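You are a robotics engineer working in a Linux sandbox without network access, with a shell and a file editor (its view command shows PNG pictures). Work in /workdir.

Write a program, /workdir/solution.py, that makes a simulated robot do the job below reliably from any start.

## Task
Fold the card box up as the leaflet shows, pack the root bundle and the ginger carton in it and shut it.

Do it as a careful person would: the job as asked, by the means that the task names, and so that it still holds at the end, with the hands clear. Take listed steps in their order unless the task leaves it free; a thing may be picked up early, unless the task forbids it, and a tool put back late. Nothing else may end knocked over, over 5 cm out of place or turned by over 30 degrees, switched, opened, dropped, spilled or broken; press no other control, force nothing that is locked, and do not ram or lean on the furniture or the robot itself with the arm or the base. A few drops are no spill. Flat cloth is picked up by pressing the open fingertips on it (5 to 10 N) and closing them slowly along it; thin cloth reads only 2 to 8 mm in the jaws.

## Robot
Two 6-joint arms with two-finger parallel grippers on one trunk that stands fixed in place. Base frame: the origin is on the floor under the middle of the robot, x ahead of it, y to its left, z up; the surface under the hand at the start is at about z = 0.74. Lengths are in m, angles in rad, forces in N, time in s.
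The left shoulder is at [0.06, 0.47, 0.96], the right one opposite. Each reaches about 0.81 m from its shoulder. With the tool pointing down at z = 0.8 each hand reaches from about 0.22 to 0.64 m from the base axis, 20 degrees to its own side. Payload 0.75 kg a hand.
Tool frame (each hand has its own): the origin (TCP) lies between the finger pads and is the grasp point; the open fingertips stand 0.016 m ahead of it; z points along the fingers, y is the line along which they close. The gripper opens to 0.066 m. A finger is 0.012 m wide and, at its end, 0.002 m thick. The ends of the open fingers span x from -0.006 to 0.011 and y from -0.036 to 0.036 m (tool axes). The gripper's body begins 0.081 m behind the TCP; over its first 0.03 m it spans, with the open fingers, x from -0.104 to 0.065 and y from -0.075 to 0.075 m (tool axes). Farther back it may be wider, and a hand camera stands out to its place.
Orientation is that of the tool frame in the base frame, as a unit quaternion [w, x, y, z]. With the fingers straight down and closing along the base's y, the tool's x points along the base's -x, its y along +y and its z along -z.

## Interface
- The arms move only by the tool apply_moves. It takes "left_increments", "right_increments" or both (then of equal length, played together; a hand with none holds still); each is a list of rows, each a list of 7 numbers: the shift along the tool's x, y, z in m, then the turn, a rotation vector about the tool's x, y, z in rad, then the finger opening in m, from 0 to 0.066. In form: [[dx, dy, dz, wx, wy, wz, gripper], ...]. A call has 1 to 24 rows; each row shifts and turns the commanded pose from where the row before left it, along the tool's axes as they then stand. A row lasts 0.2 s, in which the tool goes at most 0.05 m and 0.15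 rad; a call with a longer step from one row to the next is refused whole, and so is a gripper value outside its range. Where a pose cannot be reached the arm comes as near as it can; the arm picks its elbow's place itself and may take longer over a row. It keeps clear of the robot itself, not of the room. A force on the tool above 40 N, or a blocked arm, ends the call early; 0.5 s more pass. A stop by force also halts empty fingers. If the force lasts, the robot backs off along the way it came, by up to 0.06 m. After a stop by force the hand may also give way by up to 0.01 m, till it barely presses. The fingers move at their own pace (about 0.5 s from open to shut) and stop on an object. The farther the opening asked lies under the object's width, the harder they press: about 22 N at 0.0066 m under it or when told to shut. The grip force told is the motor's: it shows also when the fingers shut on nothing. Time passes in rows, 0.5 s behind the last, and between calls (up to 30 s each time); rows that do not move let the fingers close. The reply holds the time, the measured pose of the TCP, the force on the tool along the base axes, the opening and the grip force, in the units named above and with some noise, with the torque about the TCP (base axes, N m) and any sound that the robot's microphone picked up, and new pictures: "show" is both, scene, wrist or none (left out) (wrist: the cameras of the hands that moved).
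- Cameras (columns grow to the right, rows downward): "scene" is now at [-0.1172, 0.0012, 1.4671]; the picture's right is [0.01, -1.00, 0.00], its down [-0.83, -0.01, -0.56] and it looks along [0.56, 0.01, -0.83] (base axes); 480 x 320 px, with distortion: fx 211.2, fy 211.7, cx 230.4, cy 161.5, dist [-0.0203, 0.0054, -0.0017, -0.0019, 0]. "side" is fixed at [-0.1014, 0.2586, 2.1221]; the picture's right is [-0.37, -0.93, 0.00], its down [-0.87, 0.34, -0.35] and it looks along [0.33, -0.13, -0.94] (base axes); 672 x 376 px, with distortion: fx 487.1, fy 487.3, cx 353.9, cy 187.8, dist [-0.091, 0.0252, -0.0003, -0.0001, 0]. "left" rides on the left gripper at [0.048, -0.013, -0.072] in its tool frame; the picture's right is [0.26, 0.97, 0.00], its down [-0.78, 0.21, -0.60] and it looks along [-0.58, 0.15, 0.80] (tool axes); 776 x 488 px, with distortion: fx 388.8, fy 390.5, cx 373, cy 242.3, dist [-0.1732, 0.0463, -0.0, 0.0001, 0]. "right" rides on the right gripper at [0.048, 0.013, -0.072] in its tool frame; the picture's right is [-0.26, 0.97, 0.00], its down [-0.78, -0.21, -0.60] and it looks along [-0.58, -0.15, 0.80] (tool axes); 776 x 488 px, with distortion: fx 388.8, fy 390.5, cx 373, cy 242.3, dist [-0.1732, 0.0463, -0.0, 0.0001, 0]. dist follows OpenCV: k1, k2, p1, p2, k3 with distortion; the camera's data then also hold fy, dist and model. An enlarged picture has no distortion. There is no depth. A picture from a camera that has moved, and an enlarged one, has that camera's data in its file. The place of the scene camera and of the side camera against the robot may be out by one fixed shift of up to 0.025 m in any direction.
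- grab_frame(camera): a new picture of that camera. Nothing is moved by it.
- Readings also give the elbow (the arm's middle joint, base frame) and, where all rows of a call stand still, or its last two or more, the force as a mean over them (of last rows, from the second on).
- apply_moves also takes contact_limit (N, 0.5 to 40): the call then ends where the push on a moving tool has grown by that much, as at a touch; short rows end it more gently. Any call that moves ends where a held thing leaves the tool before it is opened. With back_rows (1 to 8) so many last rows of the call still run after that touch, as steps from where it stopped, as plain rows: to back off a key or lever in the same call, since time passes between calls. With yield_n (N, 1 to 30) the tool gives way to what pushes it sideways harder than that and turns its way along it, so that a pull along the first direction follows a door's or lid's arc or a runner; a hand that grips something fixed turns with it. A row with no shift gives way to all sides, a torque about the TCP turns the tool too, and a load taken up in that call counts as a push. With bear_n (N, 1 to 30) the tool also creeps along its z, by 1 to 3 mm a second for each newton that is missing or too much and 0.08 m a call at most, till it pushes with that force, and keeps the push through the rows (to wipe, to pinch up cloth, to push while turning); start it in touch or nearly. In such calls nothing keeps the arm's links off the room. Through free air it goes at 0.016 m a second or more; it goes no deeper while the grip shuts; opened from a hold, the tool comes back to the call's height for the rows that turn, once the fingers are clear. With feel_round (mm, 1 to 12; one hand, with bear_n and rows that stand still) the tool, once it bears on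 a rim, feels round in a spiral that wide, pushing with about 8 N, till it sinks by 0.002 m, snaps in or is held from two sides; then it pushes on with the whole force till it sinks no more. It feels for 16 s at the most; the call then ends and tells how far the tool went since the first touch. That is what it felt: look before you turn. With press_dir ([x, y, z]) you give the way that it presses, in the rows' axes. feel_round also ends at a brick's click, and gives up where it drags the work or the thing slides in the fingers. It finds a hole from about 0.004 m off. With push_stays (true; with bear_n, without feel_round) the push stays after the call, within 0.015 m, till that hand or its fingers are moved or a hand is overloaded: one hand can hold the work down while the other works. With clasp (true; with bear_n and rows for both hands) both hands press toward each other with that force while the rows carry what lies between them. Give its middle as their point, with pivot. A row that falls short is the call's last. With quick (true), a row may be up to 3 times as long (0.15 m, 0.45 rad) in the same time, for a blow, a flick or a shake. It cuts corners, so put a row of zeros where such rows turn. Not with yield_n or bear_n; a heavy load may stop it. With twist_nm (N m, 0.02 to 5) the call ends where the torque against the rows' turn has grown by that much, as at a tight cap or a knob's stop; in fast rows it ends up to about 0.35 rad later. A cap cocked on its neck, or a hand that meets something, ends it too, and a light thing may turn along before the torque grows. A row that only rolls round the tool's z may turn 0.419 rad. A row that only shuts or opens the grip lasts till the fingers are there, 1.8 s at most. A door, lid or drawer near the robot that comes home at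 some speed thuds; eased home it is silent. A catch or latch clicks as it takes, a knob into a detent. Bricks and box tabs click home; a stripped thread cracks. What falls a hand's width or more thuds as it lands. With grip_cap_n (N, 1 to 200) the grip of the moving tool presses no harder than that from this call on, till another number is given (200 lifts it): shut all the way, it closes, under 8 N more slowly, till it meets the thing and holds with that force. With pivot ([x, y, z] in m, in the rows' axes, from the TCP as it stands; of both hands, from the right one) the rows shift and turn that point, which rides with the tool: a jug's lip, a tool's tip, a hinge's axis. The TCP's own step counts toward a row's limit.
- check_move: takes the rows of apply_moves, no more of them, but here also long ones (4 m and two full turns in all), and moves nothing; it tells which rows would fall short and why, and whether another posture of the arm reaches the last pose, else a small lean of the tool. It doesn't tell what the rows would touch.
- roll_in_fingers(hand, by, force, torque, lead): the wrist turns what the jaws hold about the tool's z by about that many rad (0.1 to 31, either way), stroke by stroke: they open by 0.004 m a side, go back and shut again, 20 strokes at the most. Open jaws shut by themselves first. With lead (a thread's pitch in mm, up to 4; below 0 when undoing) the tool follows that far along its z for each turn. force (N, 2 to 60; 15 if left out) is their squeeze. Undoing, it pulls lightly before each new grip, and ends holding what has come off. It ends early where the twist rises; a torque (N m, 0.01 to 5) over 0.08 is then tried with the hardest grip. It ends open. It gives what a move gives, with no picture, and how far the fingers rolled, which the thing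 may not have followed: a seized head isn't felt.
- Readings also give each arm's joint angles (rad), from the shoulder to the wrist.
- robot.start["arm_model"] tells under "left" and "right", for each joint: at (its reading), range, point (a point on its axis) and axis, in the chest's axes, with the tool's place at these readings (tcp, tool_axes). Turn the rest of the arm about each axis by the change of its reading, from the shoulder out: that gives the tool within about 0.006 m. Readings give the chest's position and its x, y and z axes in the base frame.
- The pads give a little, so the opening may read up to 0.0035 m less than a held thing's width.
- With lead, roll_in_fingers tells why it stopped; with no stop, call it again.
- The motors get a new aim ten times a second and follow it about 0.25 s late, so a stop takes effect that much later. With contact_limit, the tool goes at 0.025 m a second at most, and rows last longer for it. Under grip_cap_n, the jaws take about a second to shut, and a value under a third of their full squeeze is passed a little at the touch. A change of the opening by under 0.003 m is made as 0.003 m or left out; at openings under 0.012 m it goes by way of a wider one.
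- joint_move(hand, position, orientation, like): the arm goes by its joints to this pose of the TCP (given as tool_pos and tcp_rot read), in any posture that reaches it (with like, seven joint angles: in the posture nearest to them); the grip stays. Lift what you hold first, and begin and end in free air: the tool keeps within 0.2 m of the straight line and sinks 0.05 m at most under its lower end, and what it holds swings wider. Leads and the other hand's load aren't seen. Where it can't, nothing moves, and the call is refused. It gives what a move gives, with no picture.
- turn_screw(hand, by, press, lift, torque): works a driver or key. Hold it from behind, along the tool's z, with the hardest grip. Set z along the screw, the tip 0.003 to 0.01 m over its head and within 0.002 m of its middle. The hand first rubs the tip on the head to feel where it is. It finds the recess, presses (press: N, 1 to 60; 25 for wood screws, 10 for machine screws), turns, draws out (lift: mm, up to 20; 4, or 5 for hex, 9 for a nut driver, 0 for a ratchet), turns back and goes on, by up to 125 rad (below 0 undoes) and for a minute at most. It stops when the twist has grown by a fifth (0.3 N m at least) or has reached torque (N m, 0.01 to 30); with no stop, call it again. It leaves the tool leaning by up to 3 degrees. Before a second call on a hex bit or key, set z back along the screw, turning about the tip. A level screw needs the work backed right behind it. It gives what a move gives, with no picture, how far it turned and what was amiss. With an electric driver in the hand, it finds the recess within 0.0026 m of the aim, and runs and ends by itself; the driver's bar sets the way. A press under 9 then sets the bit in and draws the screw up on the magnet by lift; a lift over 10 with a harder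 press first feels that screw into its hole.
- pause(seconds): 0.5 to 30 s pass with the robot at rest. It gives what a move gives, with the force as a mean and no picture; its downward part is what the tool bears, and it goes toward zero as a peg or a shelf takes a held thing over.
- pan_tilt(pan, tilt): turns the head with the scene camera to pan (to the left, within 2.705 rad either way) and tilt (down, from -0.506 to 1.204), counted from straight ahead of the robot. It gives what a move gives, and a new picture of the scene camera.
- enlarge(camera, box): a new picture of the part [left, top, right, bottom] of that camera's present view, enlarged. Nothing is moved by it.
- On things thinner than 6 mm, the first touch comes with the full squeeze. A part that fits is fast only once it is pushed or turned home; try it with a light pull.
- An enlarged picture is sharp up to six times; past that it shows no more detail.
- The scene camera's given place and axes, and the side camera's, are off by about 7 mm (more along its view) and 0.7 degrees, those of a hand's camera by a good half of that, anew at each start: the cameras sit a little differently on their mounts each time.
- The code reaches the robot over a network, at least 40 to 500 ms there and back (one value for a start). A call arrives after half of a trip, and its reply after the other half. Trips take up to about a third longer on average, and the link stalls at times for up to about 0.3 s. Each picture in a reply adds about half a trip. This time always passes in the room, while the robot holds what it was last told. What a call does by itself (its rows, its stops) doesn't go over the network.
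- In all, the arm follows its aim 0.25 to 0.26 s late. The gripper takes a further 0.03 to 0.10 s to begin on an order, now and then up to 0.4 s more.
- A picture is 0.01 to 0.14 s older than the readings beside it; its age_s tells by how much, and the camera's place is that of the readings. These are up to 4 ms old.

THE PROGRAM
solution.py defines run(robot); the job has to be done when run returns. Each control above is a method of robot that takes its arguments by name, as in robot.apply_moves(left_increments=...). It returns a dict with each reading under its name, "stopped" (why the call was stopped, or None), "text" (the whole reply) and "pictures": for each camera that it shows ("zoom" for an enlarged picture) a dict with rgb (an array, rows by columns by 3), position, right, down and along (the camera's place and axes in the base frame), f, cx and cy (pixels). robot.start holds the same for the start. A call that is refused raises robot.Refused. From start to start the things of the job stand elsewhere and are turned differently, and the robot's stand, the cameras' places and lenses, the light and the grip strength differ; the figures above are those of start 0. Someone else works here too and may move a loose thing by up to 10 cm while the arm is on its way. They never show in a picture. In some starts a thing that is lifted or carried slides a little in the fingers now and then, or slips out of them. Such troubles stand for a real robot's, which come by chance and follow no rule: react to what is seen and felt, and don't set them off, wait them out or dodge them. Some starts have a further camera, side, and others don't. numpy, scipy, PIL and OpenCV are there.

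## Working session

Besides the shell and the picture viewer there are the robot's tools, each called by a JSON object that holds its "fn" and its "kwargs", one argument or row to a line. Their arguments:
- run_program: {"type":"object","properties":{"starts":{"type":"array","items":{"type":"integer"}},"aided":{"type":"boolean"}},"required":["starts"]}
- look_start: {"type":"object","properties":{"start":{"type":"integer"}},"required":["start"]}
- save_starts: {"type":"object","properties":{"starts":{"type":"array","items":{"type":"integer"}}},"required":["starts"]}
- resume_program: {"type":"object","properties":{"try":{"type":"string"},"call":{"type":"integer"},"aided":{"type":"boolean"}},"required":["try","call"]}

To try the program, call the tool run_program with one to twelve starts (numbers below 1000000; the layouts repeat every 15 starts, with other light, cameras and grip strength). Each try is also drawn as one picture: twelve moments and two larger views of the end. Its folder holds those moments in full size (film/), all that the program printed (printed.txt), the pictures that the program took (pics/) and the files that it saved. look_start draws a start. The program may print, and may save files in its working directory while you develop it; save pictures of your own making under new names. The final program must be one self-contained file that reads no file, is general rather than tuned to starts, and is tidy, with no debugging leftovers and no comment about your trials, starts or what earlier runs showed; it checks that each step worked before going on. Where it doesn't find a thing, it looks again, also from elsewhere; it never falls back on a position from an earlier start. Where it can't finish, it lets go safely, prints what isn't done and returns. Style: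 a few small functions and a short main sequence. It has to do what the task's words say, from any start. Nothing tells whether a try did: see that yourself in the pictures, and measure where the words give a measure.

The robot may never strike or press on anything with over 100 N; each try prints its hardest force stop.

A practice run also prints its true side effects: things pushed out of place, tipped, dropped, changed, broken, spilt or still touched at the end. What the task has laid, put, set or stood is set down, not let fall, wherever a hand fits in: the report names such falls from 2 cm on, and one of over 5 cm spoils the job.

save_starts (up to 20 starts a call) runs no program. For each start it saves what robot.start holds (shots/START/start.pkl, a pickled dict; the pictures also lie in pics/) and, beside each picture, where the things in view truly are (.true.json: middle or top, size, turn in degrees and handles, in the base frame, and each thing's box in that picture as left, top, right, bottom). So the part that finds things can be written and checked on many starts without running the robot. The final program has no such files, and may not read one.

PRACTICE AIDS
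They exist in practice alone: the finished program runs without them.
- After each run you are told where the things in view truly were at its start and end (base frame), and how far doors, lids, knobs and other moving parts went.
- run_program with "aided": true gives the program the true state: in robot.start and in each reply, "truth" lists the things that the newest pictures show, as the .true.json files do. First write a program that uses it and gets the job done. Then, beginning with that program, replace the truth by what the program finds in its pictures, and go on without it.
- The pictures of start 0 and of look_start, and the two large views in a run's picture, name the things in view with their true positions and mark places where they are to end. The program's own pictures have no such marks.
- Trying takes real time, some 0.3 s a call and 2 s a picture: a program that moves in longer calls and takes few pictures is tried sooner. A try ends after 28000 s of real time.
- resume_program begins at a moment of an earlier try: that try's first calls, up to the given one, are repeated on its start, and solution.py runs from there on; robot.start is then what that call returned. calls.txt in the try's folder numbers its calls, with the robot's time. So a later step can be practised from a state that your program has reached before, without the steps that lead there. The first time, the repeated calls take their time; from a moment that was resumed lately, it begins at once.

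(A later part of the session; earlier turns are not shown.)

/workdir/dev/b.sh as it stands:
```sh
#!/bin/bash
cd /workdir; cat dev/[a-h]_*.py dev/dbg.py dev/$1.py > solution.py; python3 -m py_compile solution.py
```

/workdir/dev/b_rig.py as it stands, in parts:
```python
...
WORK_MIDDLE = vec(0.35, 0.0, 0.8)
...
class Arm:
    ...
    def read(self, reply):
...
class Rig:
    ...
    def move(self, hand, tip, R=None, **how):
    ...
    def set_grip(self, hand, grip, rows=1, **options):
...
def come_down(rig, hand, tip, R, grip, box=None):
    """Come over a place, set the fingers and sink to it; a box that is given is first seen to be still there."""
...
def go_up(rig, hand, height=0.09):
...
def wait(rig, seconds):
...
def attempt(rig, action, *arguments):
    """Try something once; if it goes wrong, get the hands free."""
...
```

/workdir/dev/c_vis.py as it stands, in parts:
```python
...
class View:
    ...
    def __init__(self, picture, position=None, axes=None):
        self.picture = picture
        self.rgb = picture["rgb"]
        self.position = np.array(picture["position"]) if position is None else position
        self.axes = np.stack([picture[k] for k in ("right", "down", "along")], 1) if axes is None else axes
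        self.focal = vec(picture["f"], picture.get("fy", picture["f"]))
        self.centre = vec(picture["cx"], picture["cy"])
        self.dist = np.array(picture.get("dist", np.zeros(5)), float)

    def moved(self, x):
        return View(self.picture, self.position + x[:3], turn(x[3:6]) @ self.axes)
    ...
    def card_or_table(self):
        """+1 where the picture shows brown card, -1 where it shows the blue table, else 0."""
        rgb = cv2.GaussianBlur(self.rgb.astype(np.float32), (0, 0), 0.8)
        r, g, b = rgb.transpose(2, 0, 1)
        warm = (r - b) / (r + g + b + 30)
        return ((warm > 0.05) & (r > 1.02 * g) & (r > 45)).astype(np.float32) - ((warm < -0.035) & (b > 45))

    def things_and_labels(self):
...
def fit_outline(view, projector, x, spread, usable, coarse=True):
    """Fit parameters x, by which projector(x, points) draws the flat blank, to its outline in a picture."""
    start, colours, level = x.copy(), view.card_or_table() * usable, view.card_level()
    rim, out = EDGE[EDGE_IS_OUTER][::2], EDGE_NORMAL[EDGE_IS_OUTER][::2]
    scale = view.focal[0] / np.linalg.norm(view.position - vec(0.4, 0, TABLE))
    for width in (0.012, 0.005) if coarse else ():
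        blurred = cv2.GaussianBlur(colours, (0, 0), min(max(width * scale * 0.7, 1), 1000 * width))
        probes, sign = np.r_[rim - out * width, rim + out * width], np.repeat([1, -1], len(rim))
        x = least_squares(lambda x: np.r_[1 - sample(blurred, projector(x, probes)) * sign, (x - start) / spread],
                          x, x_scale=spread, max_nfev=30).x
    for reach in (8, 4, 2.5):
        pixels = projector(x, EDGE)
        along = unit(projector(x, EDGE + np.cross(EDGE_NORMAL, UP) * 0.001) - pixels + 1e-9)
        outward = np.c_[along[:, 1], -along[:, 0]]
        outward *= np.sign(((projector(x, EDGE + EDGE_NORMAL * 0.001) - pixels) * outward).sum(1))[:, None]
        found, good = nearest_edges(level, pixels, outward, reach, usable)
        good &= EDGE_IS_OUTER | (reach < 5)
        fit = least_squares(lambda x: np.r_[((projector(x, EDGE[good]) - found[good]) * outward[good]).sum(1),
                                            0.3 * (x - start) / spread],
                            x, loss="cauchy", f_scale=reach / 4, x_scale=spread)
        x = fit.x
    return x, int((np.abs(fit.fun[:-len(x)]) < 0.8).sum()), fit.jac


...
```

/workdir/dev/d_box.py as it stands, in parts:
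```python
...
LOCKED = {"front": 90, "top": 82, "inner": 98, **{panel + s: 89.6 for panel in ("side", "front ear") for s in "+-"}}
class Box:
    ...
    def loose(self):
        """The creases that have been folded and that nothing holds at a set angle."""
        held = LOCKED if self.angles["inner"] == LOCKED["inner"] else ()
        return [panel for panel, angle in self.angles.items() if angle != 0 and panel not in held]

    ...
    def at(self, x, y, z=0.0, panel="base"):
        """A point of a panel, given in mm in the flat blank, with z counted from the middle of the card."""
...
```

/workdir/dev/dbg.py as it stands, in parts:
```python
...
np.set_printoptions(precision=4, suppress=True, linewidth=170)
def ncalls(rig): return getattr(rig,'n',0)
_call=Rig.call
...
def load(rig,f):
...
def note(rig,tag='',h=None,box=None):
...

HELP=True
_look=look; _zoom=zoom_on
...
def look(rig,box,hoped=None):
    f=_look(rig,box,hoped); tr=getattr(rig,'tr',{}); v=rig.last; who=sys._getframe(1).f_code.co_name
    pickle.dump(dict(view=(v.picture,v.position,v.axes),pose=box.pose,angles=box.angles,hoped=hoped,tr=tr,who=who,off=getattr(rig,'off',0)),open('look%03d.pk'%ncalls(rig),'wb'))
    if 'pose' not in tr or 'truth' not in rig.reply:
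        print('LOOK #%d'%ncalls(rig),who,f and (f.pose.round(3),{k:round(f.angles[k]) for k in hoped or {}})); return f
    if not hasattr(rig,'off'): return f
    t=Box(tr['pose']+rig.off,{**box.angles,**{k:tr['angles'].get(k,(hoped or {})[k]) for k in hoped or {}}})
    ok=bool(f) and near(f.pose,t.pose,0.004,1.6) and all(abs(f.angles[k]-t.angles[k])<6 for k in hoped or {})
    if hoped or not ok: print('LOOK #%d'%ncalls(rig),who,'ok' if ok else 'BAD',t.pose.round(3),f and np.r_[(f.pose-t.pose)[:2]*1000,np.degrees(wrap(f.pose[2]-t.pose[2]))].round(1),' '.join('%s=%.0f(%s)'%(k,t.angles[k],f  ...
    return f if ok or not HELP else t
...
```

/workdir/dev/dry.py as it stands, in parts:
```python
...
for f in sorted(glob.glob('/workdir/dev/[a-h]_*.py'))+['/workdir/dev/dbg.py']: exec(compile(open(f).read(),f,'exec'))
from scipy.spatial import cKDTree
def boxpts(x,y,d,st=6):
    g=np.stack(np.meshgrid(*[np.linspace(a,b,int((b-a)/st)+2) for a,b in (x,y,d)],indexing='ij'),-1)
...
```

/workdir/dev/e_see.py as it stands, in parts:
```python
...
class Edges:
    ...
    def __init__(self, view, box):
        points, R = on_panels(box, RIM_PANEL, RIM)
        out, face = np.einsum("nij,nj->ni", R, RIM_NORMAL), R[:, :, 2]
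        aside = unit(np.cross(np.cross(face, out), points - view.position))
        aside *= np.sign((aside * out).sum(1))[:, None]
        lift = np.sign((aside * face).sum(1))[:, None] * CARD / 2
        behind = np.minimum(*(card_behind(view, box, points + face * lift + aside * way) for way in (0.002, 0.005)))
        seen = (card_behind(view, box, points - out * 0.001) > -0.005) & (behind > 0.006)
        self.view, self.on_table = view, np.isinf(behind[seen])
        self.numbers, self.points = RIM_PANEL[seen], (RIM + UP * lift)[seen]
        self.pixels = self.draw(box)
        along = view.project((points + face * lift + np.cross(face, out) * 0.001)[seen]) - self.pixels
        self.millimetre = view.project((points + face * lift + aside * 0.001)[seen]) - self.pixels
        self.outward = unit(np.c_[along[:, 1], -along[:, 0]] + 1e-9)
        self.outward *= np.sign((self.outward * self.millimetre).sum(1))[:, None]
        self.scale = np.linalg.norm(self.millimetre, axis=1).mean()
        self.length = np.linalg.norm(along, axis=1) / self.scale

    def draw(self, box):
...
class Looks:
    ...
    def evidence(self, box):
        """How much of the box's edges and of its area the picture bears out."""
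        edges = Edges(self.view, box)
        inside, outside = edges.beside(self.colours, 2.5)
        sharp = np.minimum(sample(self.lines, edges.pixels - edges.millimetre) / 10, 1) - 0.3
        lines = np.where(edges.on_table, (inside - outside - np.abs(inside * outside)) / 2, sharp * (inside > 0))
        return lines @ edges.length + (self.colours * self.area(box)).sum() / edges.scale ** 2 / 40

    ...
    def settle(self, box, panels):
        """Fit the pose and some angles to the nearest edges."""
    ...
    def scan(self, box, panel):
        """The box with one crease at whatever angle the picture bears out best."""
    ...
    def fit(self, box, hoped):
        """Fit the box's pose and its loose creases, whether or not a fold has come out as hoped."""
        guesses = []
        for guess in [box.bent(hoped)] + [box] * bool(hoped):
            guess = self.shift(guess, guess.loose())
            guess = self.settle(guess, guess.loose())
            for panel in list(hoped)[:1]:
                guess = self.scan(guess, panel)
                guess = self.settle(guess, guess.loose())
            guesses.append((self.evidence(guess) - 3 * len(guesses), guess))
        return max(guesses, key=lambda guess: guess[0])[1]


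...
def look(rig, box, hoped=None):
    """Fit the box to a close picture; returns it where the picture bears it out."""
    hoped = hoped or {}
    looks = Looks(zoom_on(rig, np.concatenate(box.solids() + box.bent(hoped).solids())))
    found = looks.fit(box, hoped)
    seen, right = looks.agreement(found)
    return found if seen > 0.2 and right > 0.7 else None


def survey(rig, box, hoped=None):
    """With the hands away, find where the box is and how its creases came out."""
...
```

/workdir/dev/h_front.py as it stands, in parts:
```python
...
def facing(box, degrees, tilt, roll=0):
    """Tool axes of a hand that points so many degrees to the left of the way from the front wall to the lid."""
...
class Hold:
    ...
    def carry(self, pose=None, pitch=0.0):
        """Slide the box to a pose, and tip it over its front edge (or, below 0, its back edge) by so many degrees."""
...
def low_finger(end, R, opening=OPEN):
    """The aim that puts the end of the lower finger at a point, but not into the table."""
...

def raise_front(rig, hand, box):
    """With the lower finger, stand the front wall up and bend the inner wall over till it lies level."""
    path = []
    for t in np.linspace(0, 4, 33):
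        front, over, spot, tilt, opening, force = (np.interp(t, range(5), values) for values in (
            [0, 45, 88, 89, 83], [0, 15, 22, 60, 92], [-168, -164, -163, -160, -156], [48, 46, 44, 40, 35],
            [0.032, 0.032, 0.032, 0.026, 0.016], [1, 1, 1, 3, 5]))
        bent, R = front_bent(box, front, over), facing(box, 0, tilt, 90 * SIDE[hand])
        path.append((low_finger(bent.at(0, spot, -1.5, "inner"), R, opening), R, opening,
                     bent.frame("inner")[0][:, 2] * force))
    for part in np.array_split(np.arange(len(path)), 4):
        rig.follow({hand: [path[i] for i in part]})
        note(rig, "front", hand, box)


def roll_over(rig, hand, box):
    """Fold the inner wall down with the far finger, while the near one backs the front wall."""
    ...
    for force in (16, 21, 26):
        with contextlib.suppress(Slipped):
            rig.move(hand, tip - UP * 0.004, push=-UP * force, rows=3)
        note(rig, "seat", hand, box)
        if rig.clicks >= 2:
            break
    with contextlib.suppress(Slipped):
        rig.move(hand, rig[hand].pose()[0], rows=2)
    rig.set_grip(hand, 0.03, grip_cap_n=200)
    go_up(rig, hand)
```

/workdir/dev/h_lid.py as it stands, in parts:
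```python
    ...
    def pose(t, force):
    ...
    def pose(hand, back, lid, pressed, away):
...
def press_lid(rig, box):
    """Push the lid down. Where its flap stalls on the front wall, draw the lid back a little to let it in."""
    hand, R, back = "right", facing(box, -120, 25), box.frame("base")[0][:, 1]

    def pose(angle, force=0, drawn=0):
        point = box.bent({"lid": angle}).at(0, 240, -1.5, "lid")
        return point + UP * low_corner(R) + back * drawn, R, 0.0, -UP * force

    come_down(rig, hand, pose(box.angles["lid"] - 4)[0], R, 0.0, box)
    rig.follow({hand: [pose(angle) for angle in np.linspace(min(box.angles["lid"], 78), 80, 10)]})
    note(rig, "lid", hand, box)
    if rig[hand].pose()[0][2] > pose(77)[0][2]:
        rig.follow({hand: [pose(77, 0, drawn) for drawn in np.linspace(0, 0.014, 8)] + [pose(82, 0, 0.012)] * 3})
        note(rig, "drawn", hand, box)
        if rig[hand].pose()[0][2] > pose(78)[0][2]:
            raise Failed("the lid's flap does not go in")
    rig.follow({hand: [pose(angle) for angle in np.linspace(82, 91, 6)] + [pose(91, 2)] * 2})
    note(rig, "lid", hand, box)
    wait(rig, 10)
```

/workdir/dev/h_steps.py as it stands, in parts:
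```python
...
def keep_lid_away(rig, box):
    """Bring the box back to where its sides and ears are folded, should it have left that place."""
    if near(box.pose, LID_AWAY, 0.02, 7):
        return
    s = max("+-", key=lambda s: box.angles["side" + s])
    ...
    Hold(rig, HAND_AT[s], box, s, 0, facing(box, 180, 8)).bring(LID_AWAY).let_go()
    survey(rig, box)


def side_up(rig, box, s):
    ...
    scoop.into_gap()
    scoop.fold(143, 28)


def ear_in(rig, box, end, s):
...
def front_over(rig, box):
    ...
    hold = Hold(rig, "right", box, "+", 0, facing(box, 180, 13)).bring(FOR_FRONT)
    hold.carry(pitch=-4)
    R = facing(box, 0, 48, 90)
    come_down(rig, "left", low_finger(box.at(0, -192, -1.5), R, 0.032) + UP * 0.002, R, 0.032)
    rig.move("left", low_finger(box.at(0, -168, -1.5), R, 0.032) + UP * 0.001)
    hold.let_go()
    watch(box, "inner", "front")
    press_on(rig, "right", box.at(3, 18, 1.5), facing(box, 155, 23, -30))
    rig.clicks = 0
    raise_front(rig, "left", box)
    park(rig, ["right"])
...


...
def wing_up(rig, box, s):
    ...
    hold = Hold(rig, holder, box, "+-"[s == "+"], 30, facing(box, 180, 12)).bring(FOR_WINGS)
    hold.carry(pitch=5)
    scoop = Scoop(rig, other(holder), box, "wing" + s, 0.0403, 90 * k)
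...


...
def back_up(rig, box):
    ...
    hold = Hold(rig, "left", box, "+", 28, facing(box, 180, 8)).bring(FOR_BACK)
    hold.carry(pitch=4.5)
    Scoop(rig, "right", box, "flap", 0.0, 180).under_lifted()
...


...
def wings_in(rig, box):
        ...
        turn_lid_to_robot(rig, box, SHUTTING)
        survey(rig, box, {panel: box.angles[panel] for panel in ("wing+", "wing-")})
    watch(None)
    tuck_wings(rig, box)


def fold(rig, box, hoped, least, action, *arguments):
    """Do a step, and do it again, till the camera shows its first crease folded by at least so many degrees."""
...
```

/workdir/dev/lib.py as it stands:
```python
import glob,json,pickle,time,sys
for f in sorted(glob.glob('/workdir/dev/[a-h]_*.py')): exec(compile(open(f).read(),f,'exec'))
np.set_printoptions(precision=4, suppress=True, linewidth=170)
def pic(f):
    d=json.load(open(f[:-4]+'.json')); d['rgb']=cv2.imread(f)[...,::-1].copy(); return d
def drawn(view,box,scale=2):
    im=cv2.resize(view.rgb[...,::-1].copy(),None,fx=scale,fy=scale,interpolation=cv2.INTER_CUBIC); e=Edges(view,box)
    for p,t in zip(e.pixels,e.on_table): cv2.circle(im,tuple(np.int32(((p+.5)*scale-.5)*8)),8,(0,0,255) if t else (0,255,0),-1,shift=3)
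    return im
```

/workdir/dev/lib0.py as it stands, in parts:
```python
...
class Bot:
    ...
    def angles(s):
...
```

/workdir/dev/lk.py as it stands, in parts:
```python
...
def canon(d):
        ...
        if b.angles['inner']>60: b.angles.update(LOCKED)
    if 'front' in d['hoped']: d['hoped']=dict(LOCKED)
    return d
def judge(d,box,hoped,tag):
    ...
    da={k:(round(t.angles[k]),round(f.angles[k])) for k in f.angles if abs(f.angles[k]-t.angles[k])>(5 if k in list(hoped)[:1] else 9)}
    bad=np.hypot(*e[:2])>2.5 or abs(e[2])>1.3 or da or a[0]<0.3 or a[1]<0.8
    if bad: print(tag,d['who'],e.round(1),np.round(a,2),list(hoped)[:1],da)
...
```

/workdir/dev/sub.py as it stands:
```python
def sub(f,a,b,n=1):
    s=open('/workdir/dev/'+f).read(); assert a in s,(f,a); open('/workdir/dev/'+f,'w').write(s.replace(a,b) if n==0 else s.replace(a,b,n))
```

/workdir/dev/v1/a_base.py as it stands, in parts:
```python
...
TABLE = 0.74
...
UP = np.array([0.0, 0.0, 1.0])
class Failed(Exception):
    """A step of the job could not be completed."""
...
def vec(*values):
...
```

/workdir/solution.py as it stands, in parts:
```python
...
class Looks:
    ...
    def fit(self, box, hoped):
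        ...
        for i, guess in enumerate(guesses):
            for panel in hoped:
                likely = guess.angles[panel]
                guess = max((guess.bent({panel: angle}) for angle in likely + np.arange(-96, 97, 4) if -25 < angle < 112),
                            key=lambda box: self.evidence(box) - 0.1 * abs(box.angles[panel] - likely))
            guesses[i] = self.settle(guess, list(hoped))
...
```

View /tmp/a.png

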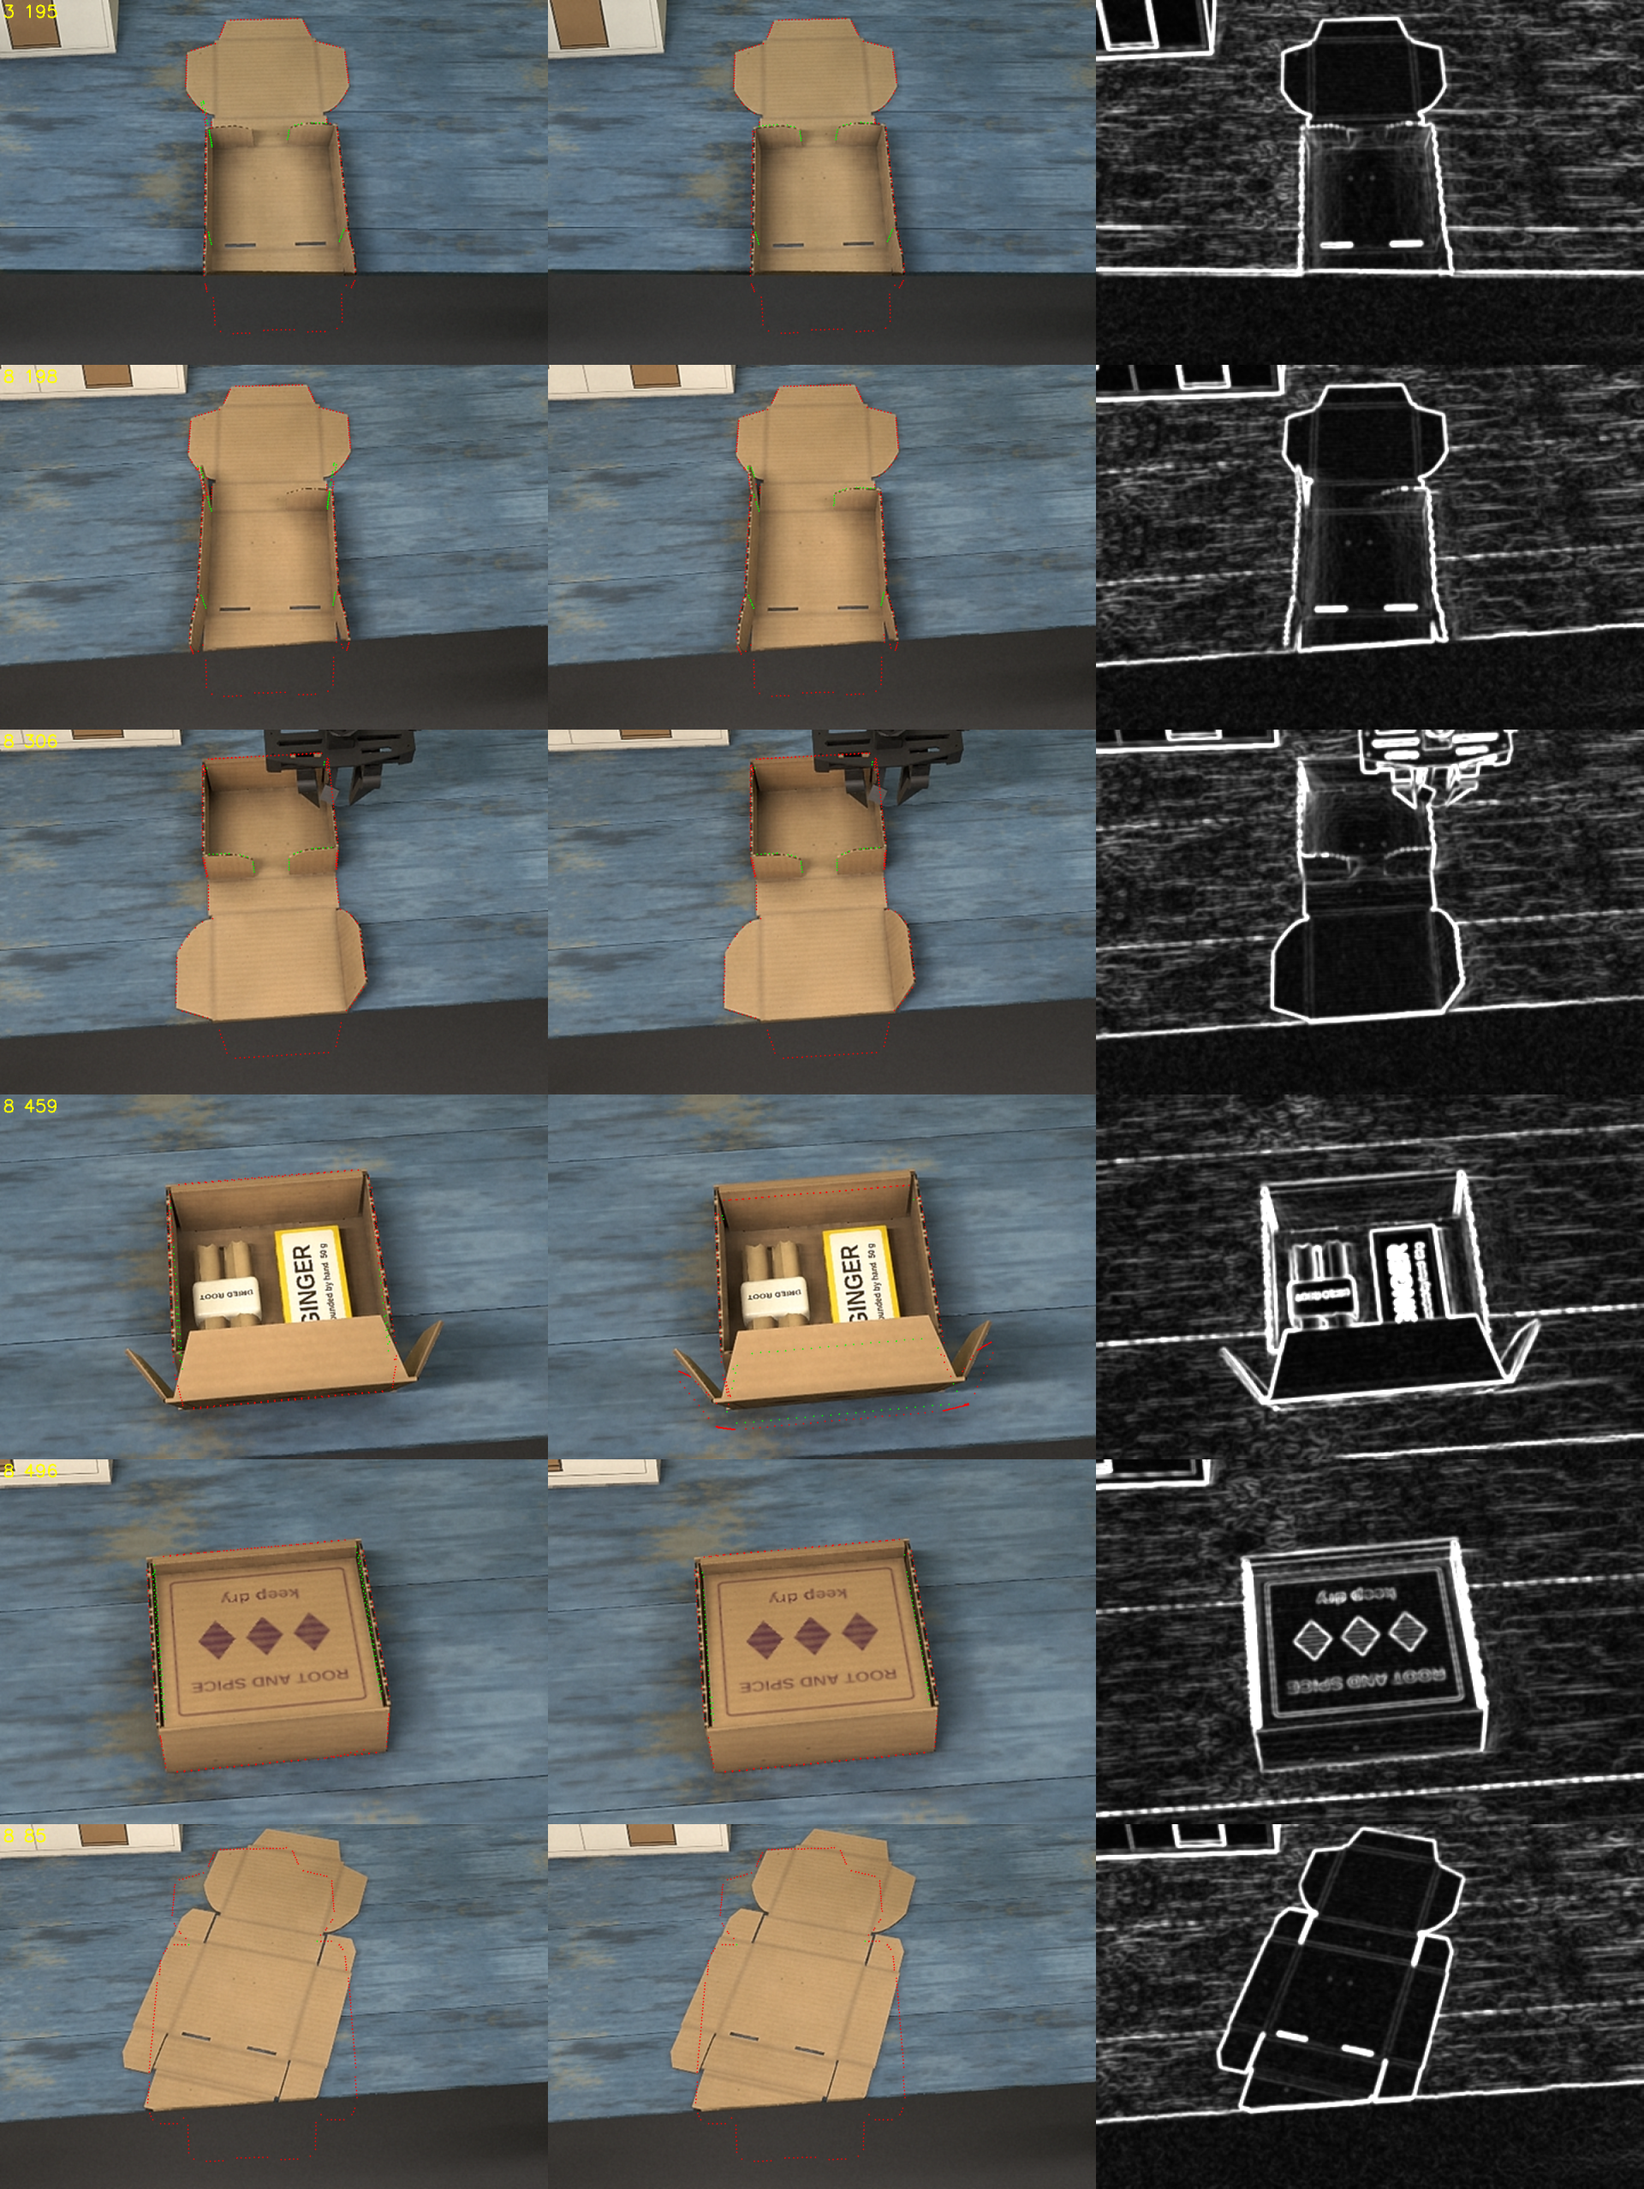

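```bash
cd /workdir/dev; python3 - <<'E'
from sub import sub
sub('e_see.py','''        self.scale = np.linalg.norm(self.millimetre, axis=1).mean()
        self.length = np.linalg.norm(along, axis=1) / self.scale
''','''        self.length = np.linalg.norm(along, axis=1) / view.scale
''')
sub('e_see.py','edges.scale','self.view.scale',0)
sub('c_vis.py','''        self.dist = np.array(picture.get("dist", np.zeros(5)), float)
''','''        self.dist = np.array(picture.get("dist", np.zeros(5)), float)
        self.scale = self.focal[0] / np.linalg.norm(self.position - WORK_MIDDLE) / 1000       # pixels to a millimetre
''')
sub('c_vis.py','''    scale = view.focal[0] / np.linalg.norm(view.position - vec(0.4, 0, TABLE))
''','')
sub('c_vis.py','min(max(width * scale * 0.7, 1), 1000 * width)','max(1000 * width * min(view.scale * 0.7, 1), 1)')
sub('c_vis.py','''        return ((warm > 0.05) & (r > 1.02 * g) & (r > 45)).astype(np.float32) - ((warm < -0.035) & (b > 45))
''','''        brown = (warm > 0.05) & (r > 1.02 * g) & (r > 45)
        card = np.percentile(np.append(warm[brown], 0.1), 60)
        return np.float32(brown & (warm > 0.55 * card)) - ((warm < -0.035) & (b > 45))
''')
E
python3 lk.py '047*'; python3 lk.py '047*' f;  python3 lk.py '047*' p
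```

```text
047_start3 438 survey [ 0.5 -0.3  0.1] [0.9 1. ] ['back'] {'flap': (104, 114)}
047_start3 447 survey [ 0.4 -0.2  0.3] [0.96 0.99] ['lid'] {'lid': (93, 86)}
047_start8 085 survey [-38.9  -7.4  15.3] [0.61 0.1 ] [] {}
047_start8 200 confirm [ 0.9  0.4 -0.4] [0.26 0.87] [] {}
047_start8 229 confirm [ 0.7  0.  -0.2] [0.29 0.94] [] {}
047_start8 245 confirm [ 0.4  0.3 -0.7] [0.27 0.98] [] {}
047_start8 487 survey [ 0.3 -0.2 -0. ] [0.65 1.  ] ['back'] {'flap': (104, 113)}
047_start8 496 survey [ 0.2 -0.4 -0.5] [0.73 1.  ] ['lid'] {'lid': (93, 84)}
109 mean [ 0.1779  0.2881 -0.0304] sd [3.7886 0.9186 1.5072] max [38.932   7.4414 15.2849] agree min [0.2551 0.1042] s/look 0.39
047_start3 167 survey [0.6 0.7 0.3] [0.55 0.98] ['side-'] {'side-': (6, 14)}
047_start3 263 survey [ 0.6  0.3 -0.2] [0.67 1.  ] ['front'] {'front': (0, 32)}
047_start3 335 survey [0.5 0.6 0.2] [0.67 1.  ] ['flap'] {'flap': (0, 80)}
047_start8 184 survey [ 0.7  0.8 -0.7] [0.5  0.96] ['side-'] {'side-': (6, 15)}
047_start8 350 survey [ 0.5  0.5 -0.2] [0.48 0.99] ['flap'] {'flap': (0, 66)}
30 mean [ 0.4142  0.3299 -0.2358] sd [0.3688 0.5313 0.3023] max [1.3081 1.4542 0.7192] agree min [0.3833 0.8447] s/look 0.96
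047_start3 438 survey [ 0.5 -0.3  0.1] [0.9 1. ] ['back'] {'flap': (104, 114)}
047_start3 447 survey [ 0.4 -0.1  0.3] [0.96 0.99] ['lid'] {'lid': (93, 86)}
047_start8 200 confirm [ 0.9  0.5 -0.4] [0.25 0.89] [] {}
047_start8 229 confirm [ 0.7  0.  -0.2] [0.28 0.94] [] {}
047_start8 245 confirm [ 0.3  0.3 -0.7] [0.27 0.98] [] {}
047_start8 487 survey [ 0.3 -0.1 -0. ] [0.65 1.  ] ['back'] {'flap': (104, 113)}
047_start8 496 survey [ 0.2 -0.3 -0.6] [0.76 1.  ] ['lid'] {'lid': (93, 86)}
109 mean [ 0.5398  0.3683 -0.1743] sd [0.4366 0.5355 0.3185] max [2.1911 1.5729 0.8883] agree min [0.2531 0.8381] s/look 0.38
```

```bash
cd /workdir; python3 - <<'E'
import pickle,glob,numpy as np
for r in ('047_start8','047_start3'):
  for f in sorted(glob.glob(f'runs/{r}/look*.pk')):
    d=pickle.load(open(f,'rb')); n=int(f[-6:-3])
    if n>240 and d['who']=='survey' and n<410: print(r,n,d['tr']['pose'].round(3),{k:v for k,v in d['tr']['angles'].items() if k in('back ear+','back ear-','side+','side-','back','lid','front ear+','front ear-')})
E
grep -n "^back\|^under\|^carried" runs/043_start8/printed.txt | tail -8; sed -n '350,376p' runs/047_start8/calls.txt | tr '\n' ';'; ls runs/047_start8/film runs/047_start8/pics | tr '\n' ' ' | cut -c1-1500
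```

```text
047_start8 242 [ 0.339  0.005 -1.606] {'back ear+': 89.4, 'lid': 0.0, 'back': -0.0, 'side+': 86.7, 'back ear-': 88.9, 'front ear+': 84.9, 'side-': 86.1, 'front ear-': 86.2}
047_start8 279 [ 0.36   0.048 -3.142] {'back ear+': 88.7, 'lid': -0.0, 'back': -0.0, 'side+': 88.9, 'back ear-': 88.0, 'front ear+': 89.6, 'side-': 88.9, 'front ear-': 89.6}
047_start8 280 [ 0.36   0.048 -3.142] {'back ear+': 88.7, 'lid': -0.0, 'back': -0.0, 'side+': 88.9, 'back ear-': 88.0, 'front ear+': 89.6, 'side-': 88.9, 'front ear-': 89.6}
047_start8 304 [0.487 0.003 1.553] {'back ear+': 88.6, 'lid': 0.0, 'back': -0.0, 'side+': 90.1, 'back ear-': 88.0, 'front ear+': 89.6, 'side-': 88.8, 'front ear-': 89.6}
047_start8 325 [0.489 0.    1.571] {'back ear+': 88.6, 'lid': 0.0, 'back': -0.0, 'side+': 90.1, 'back ear-': 88.0, 'front ear+': 89.6, 'side-': 89.5, 'front ear-': 89.6}
047_start8 350 [0.35  0.173 3.142] {'back ear+': 88.6, 'lid': 0.0, 'back': -0.0, 'side+': 90.0, 'back ear-': 87.9, 'front ear+': 89.6, 'side-': 89.4, 'front ear-': 89.6}
047_start8 375 [ 0.362  0.105 -3.107] {'back ear+': 88.5, 'lid': 9.9, 'back': 4.5, 'side+': 90.2, 'back ear-': 87.9, 'front ear+': 89.6, 'side-': 89.3, 'front ear-': 89.6}
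047_start8 400 [ 0.36   0.093 -3.142] {'back ear+': 89.6, 'lid': 19.6, 'back': 46.1, 'side+': 90.1, 'back ear-': 87.9, 'front ear+': 89.6, 'side-': 89.3, 'front ear-': 89.6}
047_start8 401 [ 0.36   0.093 -3.142] {'back ear+': 89.6, 'lid': 19.6, 'back': 46.1, 'side+': 90.1, 'back ear-': 87.9, 'front ear+': 89.6, 'side-': 89.3, 'front ear-': 89.6}
047_start3 263 [ 0.357  0.051 -3.124] {'side+': 88.7, 'back ear+': 87.9, 'front ear+': 89.6, 'back': 0.0, 'lid': -0.0, 'side-': 88.7, 'back ear-': 89.0, 'front ear-': 89.6}
047_start3 264 [ 0.357  0.051 -3.124] {'side+': 88.7, 'back ear+': 87.9, 'front ear+': 89.6, 'back': 0.0, 'lid': -0.0, 'side-': 88.7, 'back ear-': 89.0, 'front ear-': 89.6}
047_start3 289 [0.482 0.004 1.553] {'side+': 89.8, 'back ear+': 87.9, 'front ear+': 89.6, 'back': -0.0, 'lid': -0.0, 'side-': 88.7, 'back ear-': 88.9, 'front ear-': 89.6}
047_start3 310 [ 4.820e-01 -1.000e-03  1.571e+00] {'side+': 89.7, 'back ear+': 87.9, 'front ear+': 89.6, 'back': -0.0, 'lid': 0.0, 'side-': 89.0, 'back ear-': 88.9, 'front ear-': 89.6}
047_start3 335 [ 0.347  0.173 -3.142] {'side+': 89.6, 'back ear+': 87.8, 'front ear+': 89.6, 'back': 0.0, 'lid': -0.0, 'side-': 88.9, 'back ear-': 88.9, 'front ear-': 89.6}
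047_start3 360 [ 0.354  0.091 -3.124] {'side+': 89.5, 'back ear+': 88.6, 'front ear+': 89.6, 'back': 46.3, 'lid': 17.4, 'side-': 88.9, 'back ear-': 88.8, 'front ear-': 89.6}
047_start3 361 [ 0.354  0.091 -3.124] {'side+': 89.5, 'back ear+': 88.6, 'front ear+': 89.6, 'back': 46.3, 'lid': 17.4, 'side-': 88.9, 'back ear-': 88.8, 'front ear-': 89.6}
047_start3 373 [3.580e-01 1.000e-03 1.571e+00] {'side+': 89.4, 'back ear+': 88.6, 'front ear+': 89.6, 'back': 45.1, 'lid': 17.2, 'side-': 88.8, 'back ear-': 89.6, 'front ear-': 89.6}
047_start3 392 [ 0.359 -0.007  1.571] {'side+': 89.4, 'back ear+': 88.6, 'front ear+': 89.6, 'back': 44.5, 'lid': 17.1, 'side-': 88.7, 'back ear-': 89.6, 'front ear-': 89.6}
67:carried #355 l err [ 0.2 -2.   1.9] F [  9. -18.   4.] w 1.9 
68:carried #356 l err [ 0.2 -0.1 -0.6] F [-10.  19.  -5.] w 1.9 bw=-1
69:under #359 r err [-1.6  0.7 -0.3] F [9. 6. 8.] w 66.0 
70:carried #360 l err [-0.1 -0.1  2.3] F [  8. -19.   4.] w 1.9 lid=2 bw=2
72:back #366 r err [-0.1  0.8  0.3] F [ 2.  3. -9.] w 66.0 lid=12 bw=41
73:back #367 r err [-2.1  1.4 -3.1] F [12. 15. -0.] w 66.0 lid=11 rbe=89 bw=87
74:back #368 r err [ 1.   0.2 -4.4] F [12. 18.  2.] w 66.0 lid=36 bw=90
78:carried #383 l err [1.7 0.4 0.4] F [16. 14.  3.] w 1.9 
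350 783.3 s enlarge;351 787.6 s apply_moves;352 787.6 s enlarge;353 789.2 s apply_moves;354 790.5 s apply_moves;355 792.7 s apply_moves;356 792.8 s enlarge;357 794.3 s apply_moves;358 797.5 s apply_moves;359 798.8 s apply_moves;360 800.0 s apply_moves;361 801.4 s apply_moves;362 802.3 s apply_moves;363 803.9 s apply_moves;364 808.5 s apply_moves;365 809.5 s apply_moves;366 810.7 s apply_moves;367 812.8 s apply_moves;368 815.0 s apply_moves;369 817.2 s apply_moves;370 832.7 s pause;371 835.7 s apply_moves;372 836.8 s apply_moves;373 839.0 s apply_moves;374 841.6 s apply_moves;375 841.6 s enlarge;376 846.4 s apply_moves;runs/047_start8/film: 00_0s.png 01_41s.png 02_70s.png 03_107s.png 04_155s.png 05_246s.png 06_359s.png 07_546s.png 08_640s.png 09_791s.png 10_921s.png 11_1071s.png  runs/047_start8/pics: 000_left.json 000_left.png 000_right.json 000_right.png 000_scene.json 000_scene.png 000_side.json 000_side.png 003_scene.json 003_scene.png 004_scene.json 004_scene.png 005_zoom.json 005_zoom.png 007_left.json 007_left.png 009_left.json 009_left.png 012_left.json 012_left.png 014_left.json 014_left.png 017_left.json 017_left.png 019_left.json 019_left.png 021_left.json 021_left.png 027_right.json 027_right.png 029_right.json 029_right.png 032_right.json 032_right.png 034_right.json 034_right.png 037_right.json 037_right.png 039_right.json 039_right.png 041_right.json 041_right.png 046_zoom.json 046_zoom.png 047_scene.json 047_scene.png 049_right.json 049_right.png 063_scene.json 063_scene.png 066_left.json 066_left.png 080_scene.json 080_scene.png 082_zoom.json 082_zoom.png 093_zoom.json 093_zoom.png 095_zoom.json 095_zoom.png 104_zoom.json 104_zoom.png 108_zoom.json 108_zoom.png 117_zoom.json 117_zoom.png 119_zoom.json 119_zoom.png 129_zoom.json 129_zoom.png 131_zoom.json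 131_zoom.png 139_zoom.json 139_zoom.png 142_zoom.json 142_zoom.png 151_zoom.json 151_zoom.png 153_zoom.json 153_zoom.png 169_zoom.json 169_zoom.png 171_zoom.json 171_zoom.png 187_zoom.json 187_zoom.png 189_zoom.json 189_zoom.png 205_zoom.json 205_zoom.png 207_zoom.json 207_zoom.png 222_zoom.json 222_zoom.png 224_zoom.json 2
```

```bash
cd /workdir/dev; python3 - <<'E'
from sub import sub
sub('d_box.py','held = LOCKED if self.angles["inner"] == LOCKED["inner"] else ()','held = LOCKED if LOCKED.items() <= self.angles.items() else ()')
sub('e_see.py','''            for panel in list(hoped)[:1]:
                guess = self.scan(guess, panel)
                guess = self.settle(guess, guess.loose())
''','''            for panel in hoped:
                guess = self.scan(guess, panel)
                guess = self.settle(guess, guess.loose())
''')
sub('e_see.py','return found if seen > 0.2 and right > 0.7 else None','return found if seen > 0.12 and right > 0.7 else None')
sub('h_front.py','''def raise_front(rig, hand, box):
    """With the lower finger, stand the front wall up and bend the inner wall over till it lies level."""
    path = []
    for t in np.linspace(0, 4, 33):
        front, over, spot, tilt, opening, force = (np.interp(t, range(5), values) for values in (
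            [0, 45, 88, 89, 83], [0, 15, 22, 60, 92], [-168, -164, -163, -160, -156], [48, 46, 44, 40, 35],
            [0.032, 0.032, 0.032, 0.026, 0.016], [1, 1, 1, 3, 5]))
''','''def raise_front(rig, hand, box):
    """With the lower finger, stand the front wall up and bend the inner wall over till it lies level."""
    path, wide = [], rig[hand].grip
    for t in np.linspace(0, 4, 33)[0 if wide else 3:]:
        front, over, spot, tilt, opening, force = (np.interp(t, range(5), values) for values in (
            [0, 45, 88, 89, 83], [0, 15, 22, 60, 92], [-168, -164, -163, -160, -156], [48, 46, 44, 40, 35],
            wide * vec(1, 1, 1, 0.8, 0.5), [1, 1, 1, 3, 5]))
''')
sub('h_front.py','''        note(rig, "front", hand, box)

''','''        note(rig, "front", hand, box)
    box.angles.update(front=45, top=40, inner=8)

''')
sub('h_front.py','''    rig.set_grip(hand, 0.03, grip_cap_n=200)
    go_up(rig, hand)
''','''    rig.set_grip(hand, 0.03, grip_cap_n=200)
    box.angles.update(LOCKED)
    go_up(rig, hand)
''')
sub('h_steps.py','''    scoop.fold(143, 28)
''','''    scoop.fold(143, 28)
    box.angles.update({"front ear" + s: -6, "back ear" + s: -6})
''')
sub('h_steps.py','''    hold.carry(pitch=-4)
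    R = facing(box, 0, 48, 90)
    come_down(rig, "left", low_finger(box.at(0, -192, -1.5), R, 0.032) + UP * 0.002, R, 0.032)
    rig.move("left", low_finger(box.at(0, -168, -1.5), R, 0.032) + UP * 0.001)
''','''    R = facing(box, 0, 48, 90)
    if box.angles["front"] < 15:
        hold.carry(pitch=-6.5)
        come_down(rig, "left", low_finger(box.at(0, -192, -1.5), R, 0.032) + UP * 0.002, R, 0.032)
        rig.move("left", low_finger(box.at(0, -168, -1.5), R, 0.032) + UP * 0.001)
    else:
        come_down(rig, "left", box.at(0, -195, 18), R, 0.0)
''')
sub('h_steps.py','pitch=5)','pitch=6.5)',0)
sub('h_steps.py','pitch=4.5)','pitch=6.5)')
sub('h_steps.py','''        survey(rig, box, {panel: box.angles[panel] for panel in ("wing+", "wing-")})
''','''        survey(rig, box)
''')
s=open('h_steps.py').read()
a=s.index('def fold(rig'); b=s.index('STEPS = ')
s=s[:a]+'''def fold(rig, box, hoped, slack, action, *arguments):
    """Do a step, and do it again, till the camera shows its creases within so many degrees of the angles hoped for."""
    for _ in range(5):
        attempt(rig, action, box, *arguments)
        survey(rig, box, hoped)
        short = [crease for crease in hoped if box.angles[crease] < hoped[crease] - slack]
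        if not short:
            return
        print("The %s stands at only %.0f degrees." % (short[0], box.angles[short[0]]))
    raise Failed("the %s does not stay folded" % short[0])


def sides_up(rig, box):
    for s in "+-":
        fold(rig, box, {"side" + s: 86}, 7, side_up, s)


def ears_in(rig, box):
    for end, hoped, slack in (("back", 90, 8), ("front", 86, 14)):
        for s in "+-":
            fold(rig, box, {end + " ear" + s: hoped}, slack, ear_in, end, s)


def front_wall(rig, box):
    fold(rig, box, {"front": 90}, 9, front_over)
    box.angles.update(LOCKED)
    attempt(rig, tabs_home, box)
    survey(rig, box)


def wings_and_flap(rig, box):
    for s in "-+":
        fold(rig, box, {"wing" + s: 55}, 15, wing_up, s)
    fold(rig, box, {"flap": 103}, 12, flap_up)


def back_wall(rig, box):
    fold(rig, box, {"back": 46, "lid": 18}, 11, back_up)


def shut(rig, box):
    fold(rig, box, {"back": 90, "lid": 61, "wing+": 88, "wing-": 88}, 14, wings_in)
    for _ in range(4):
        felt_shut = attempt(rig, press_lid, box)
        survey(rig, box, {"lid": 91})
        if felt_shut and box.angles["lid"] > 80:
            return
    raise Failed("the lid does not stay shut")


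'''+s[b:]
open('h_steps.py','w').write(s)
sub('h_lid.py','''    note(rig, "lid", hand, box)
    wait(rig, 10)
''','''    note(rig, "lid", hand, box)
    wait(rig, 10)
    if rig[hand].pose()[0][2] > pose(88)[0][2]:
        raise Failed("the lid does not go right down")
''')
sub('dbg.py','HELP=True','HELP=False')
sub('dbg.py',"if hoped or not ok: print(","if not ok or 'back ear+' in (hoped or {}) or 'flap' in (hoped or {}): print(")
sub('lk.py',"    if 'front' in d['hoped']: d['hoped']=dict(LOCKED)\n","""    if 'top' in d['hoped']: d['hoped']={'front':90}; d['box'].angles.update(LOCKED)
    for s in '+-':
        if 'side'+s in d['hoped'] and len(d['hoped'])==3: d['hoped']={'side'+s:86}; d['box'].angles.update({'front ear'+s:-6,'back ear'+s:-6})
""")
sub('lk.py','a[0]<0.3 or a[1]<0.8','a[0]<0.2 or a[1]<0.8')
E
python3 lk.py '047*' h; python3 dry.py d1 2>&1 | grep -v "^   move\|^   jump"; ./b.sh e0
```

```text
047_start3 360 survey [ 0.1  0.8 -0.1] [0.95 0.99] ['back'] {'wing+': (50, 60)}
047_start3 438 survey [ 0.5 -0.2  0.1] [0.91 1.  ] ['back'] {'flap': (104, 134)}
047_start3 447 survey [ 0.4 -0.2  0.3] [0.96 0.99] ['lid'] {'lid': (93, 86)}
047_start8 375 survey [ 0.1  0.8 -0.6] [0.77 0.98] ['back'] {'back': (4, 10), 'lid': (10, 0)}
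047_start8 487 survey [ 0.3 -0.2 -0. ] [0.66 0.99] ['back'] {'flap': (104, 127)}
047_start8 496 survey [ 0.2 -0.4 -0.5] [0.73 1.  ] ['lid'] {'lid': (93, 84)}
30 mean [ 0.3917  0.345  -0.1996] sd [0.3748 0.5555 0.3234] max [1.3042 1.4897 0.7153] agree min [0.3712 0.8381] s/look 1.31
== sides_up
== ears_in
== front_wall
== wings_and_flap
== back_wall
== pack
== shut
== over
[0.49 0.33 0.9 ]
[ 0.59 -0.37  1.  ]
[0.4  0.12 2.9 ]
[ 0.55 -0.1   1.9 ]
```

```bash
cd /workdir/dev; python3 - <<'E'
from sub import sub
sub('dbg.py',"def ncalls(rig)","""_print=print; _log=[]
def print(*a):
    t=' '.join(map(str,a))
    with open('log.txt','a') as f: f.write(t+'\\n')
    if t.startswith(('Trouble','Stopped','The ')): _print(t[:200])
def ncalls(rig)""")
sub('dry.py',"from scipy.spatial import cKDTree","from scipy.spatial import cKDTree\nprint=_print")
E
./b.sh e0; cat > l.sh <<'E'
#!/bin/bash
# l.sh RUN : key events of each try of a run
for d in /workdir/runs/$1*; do echo "=== $(basename $d)"; grep "LOOK.*BAD\|Trouble\|STOPPED\|^The \|Stopped\|^calib\|OFF\|Error" $d/log.txt | grep -v "stopped in row . (left hand): the held thing" | cut -c1-${2:-150}; done
E
chmod +x l.sh
```

```text
(no output)
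```

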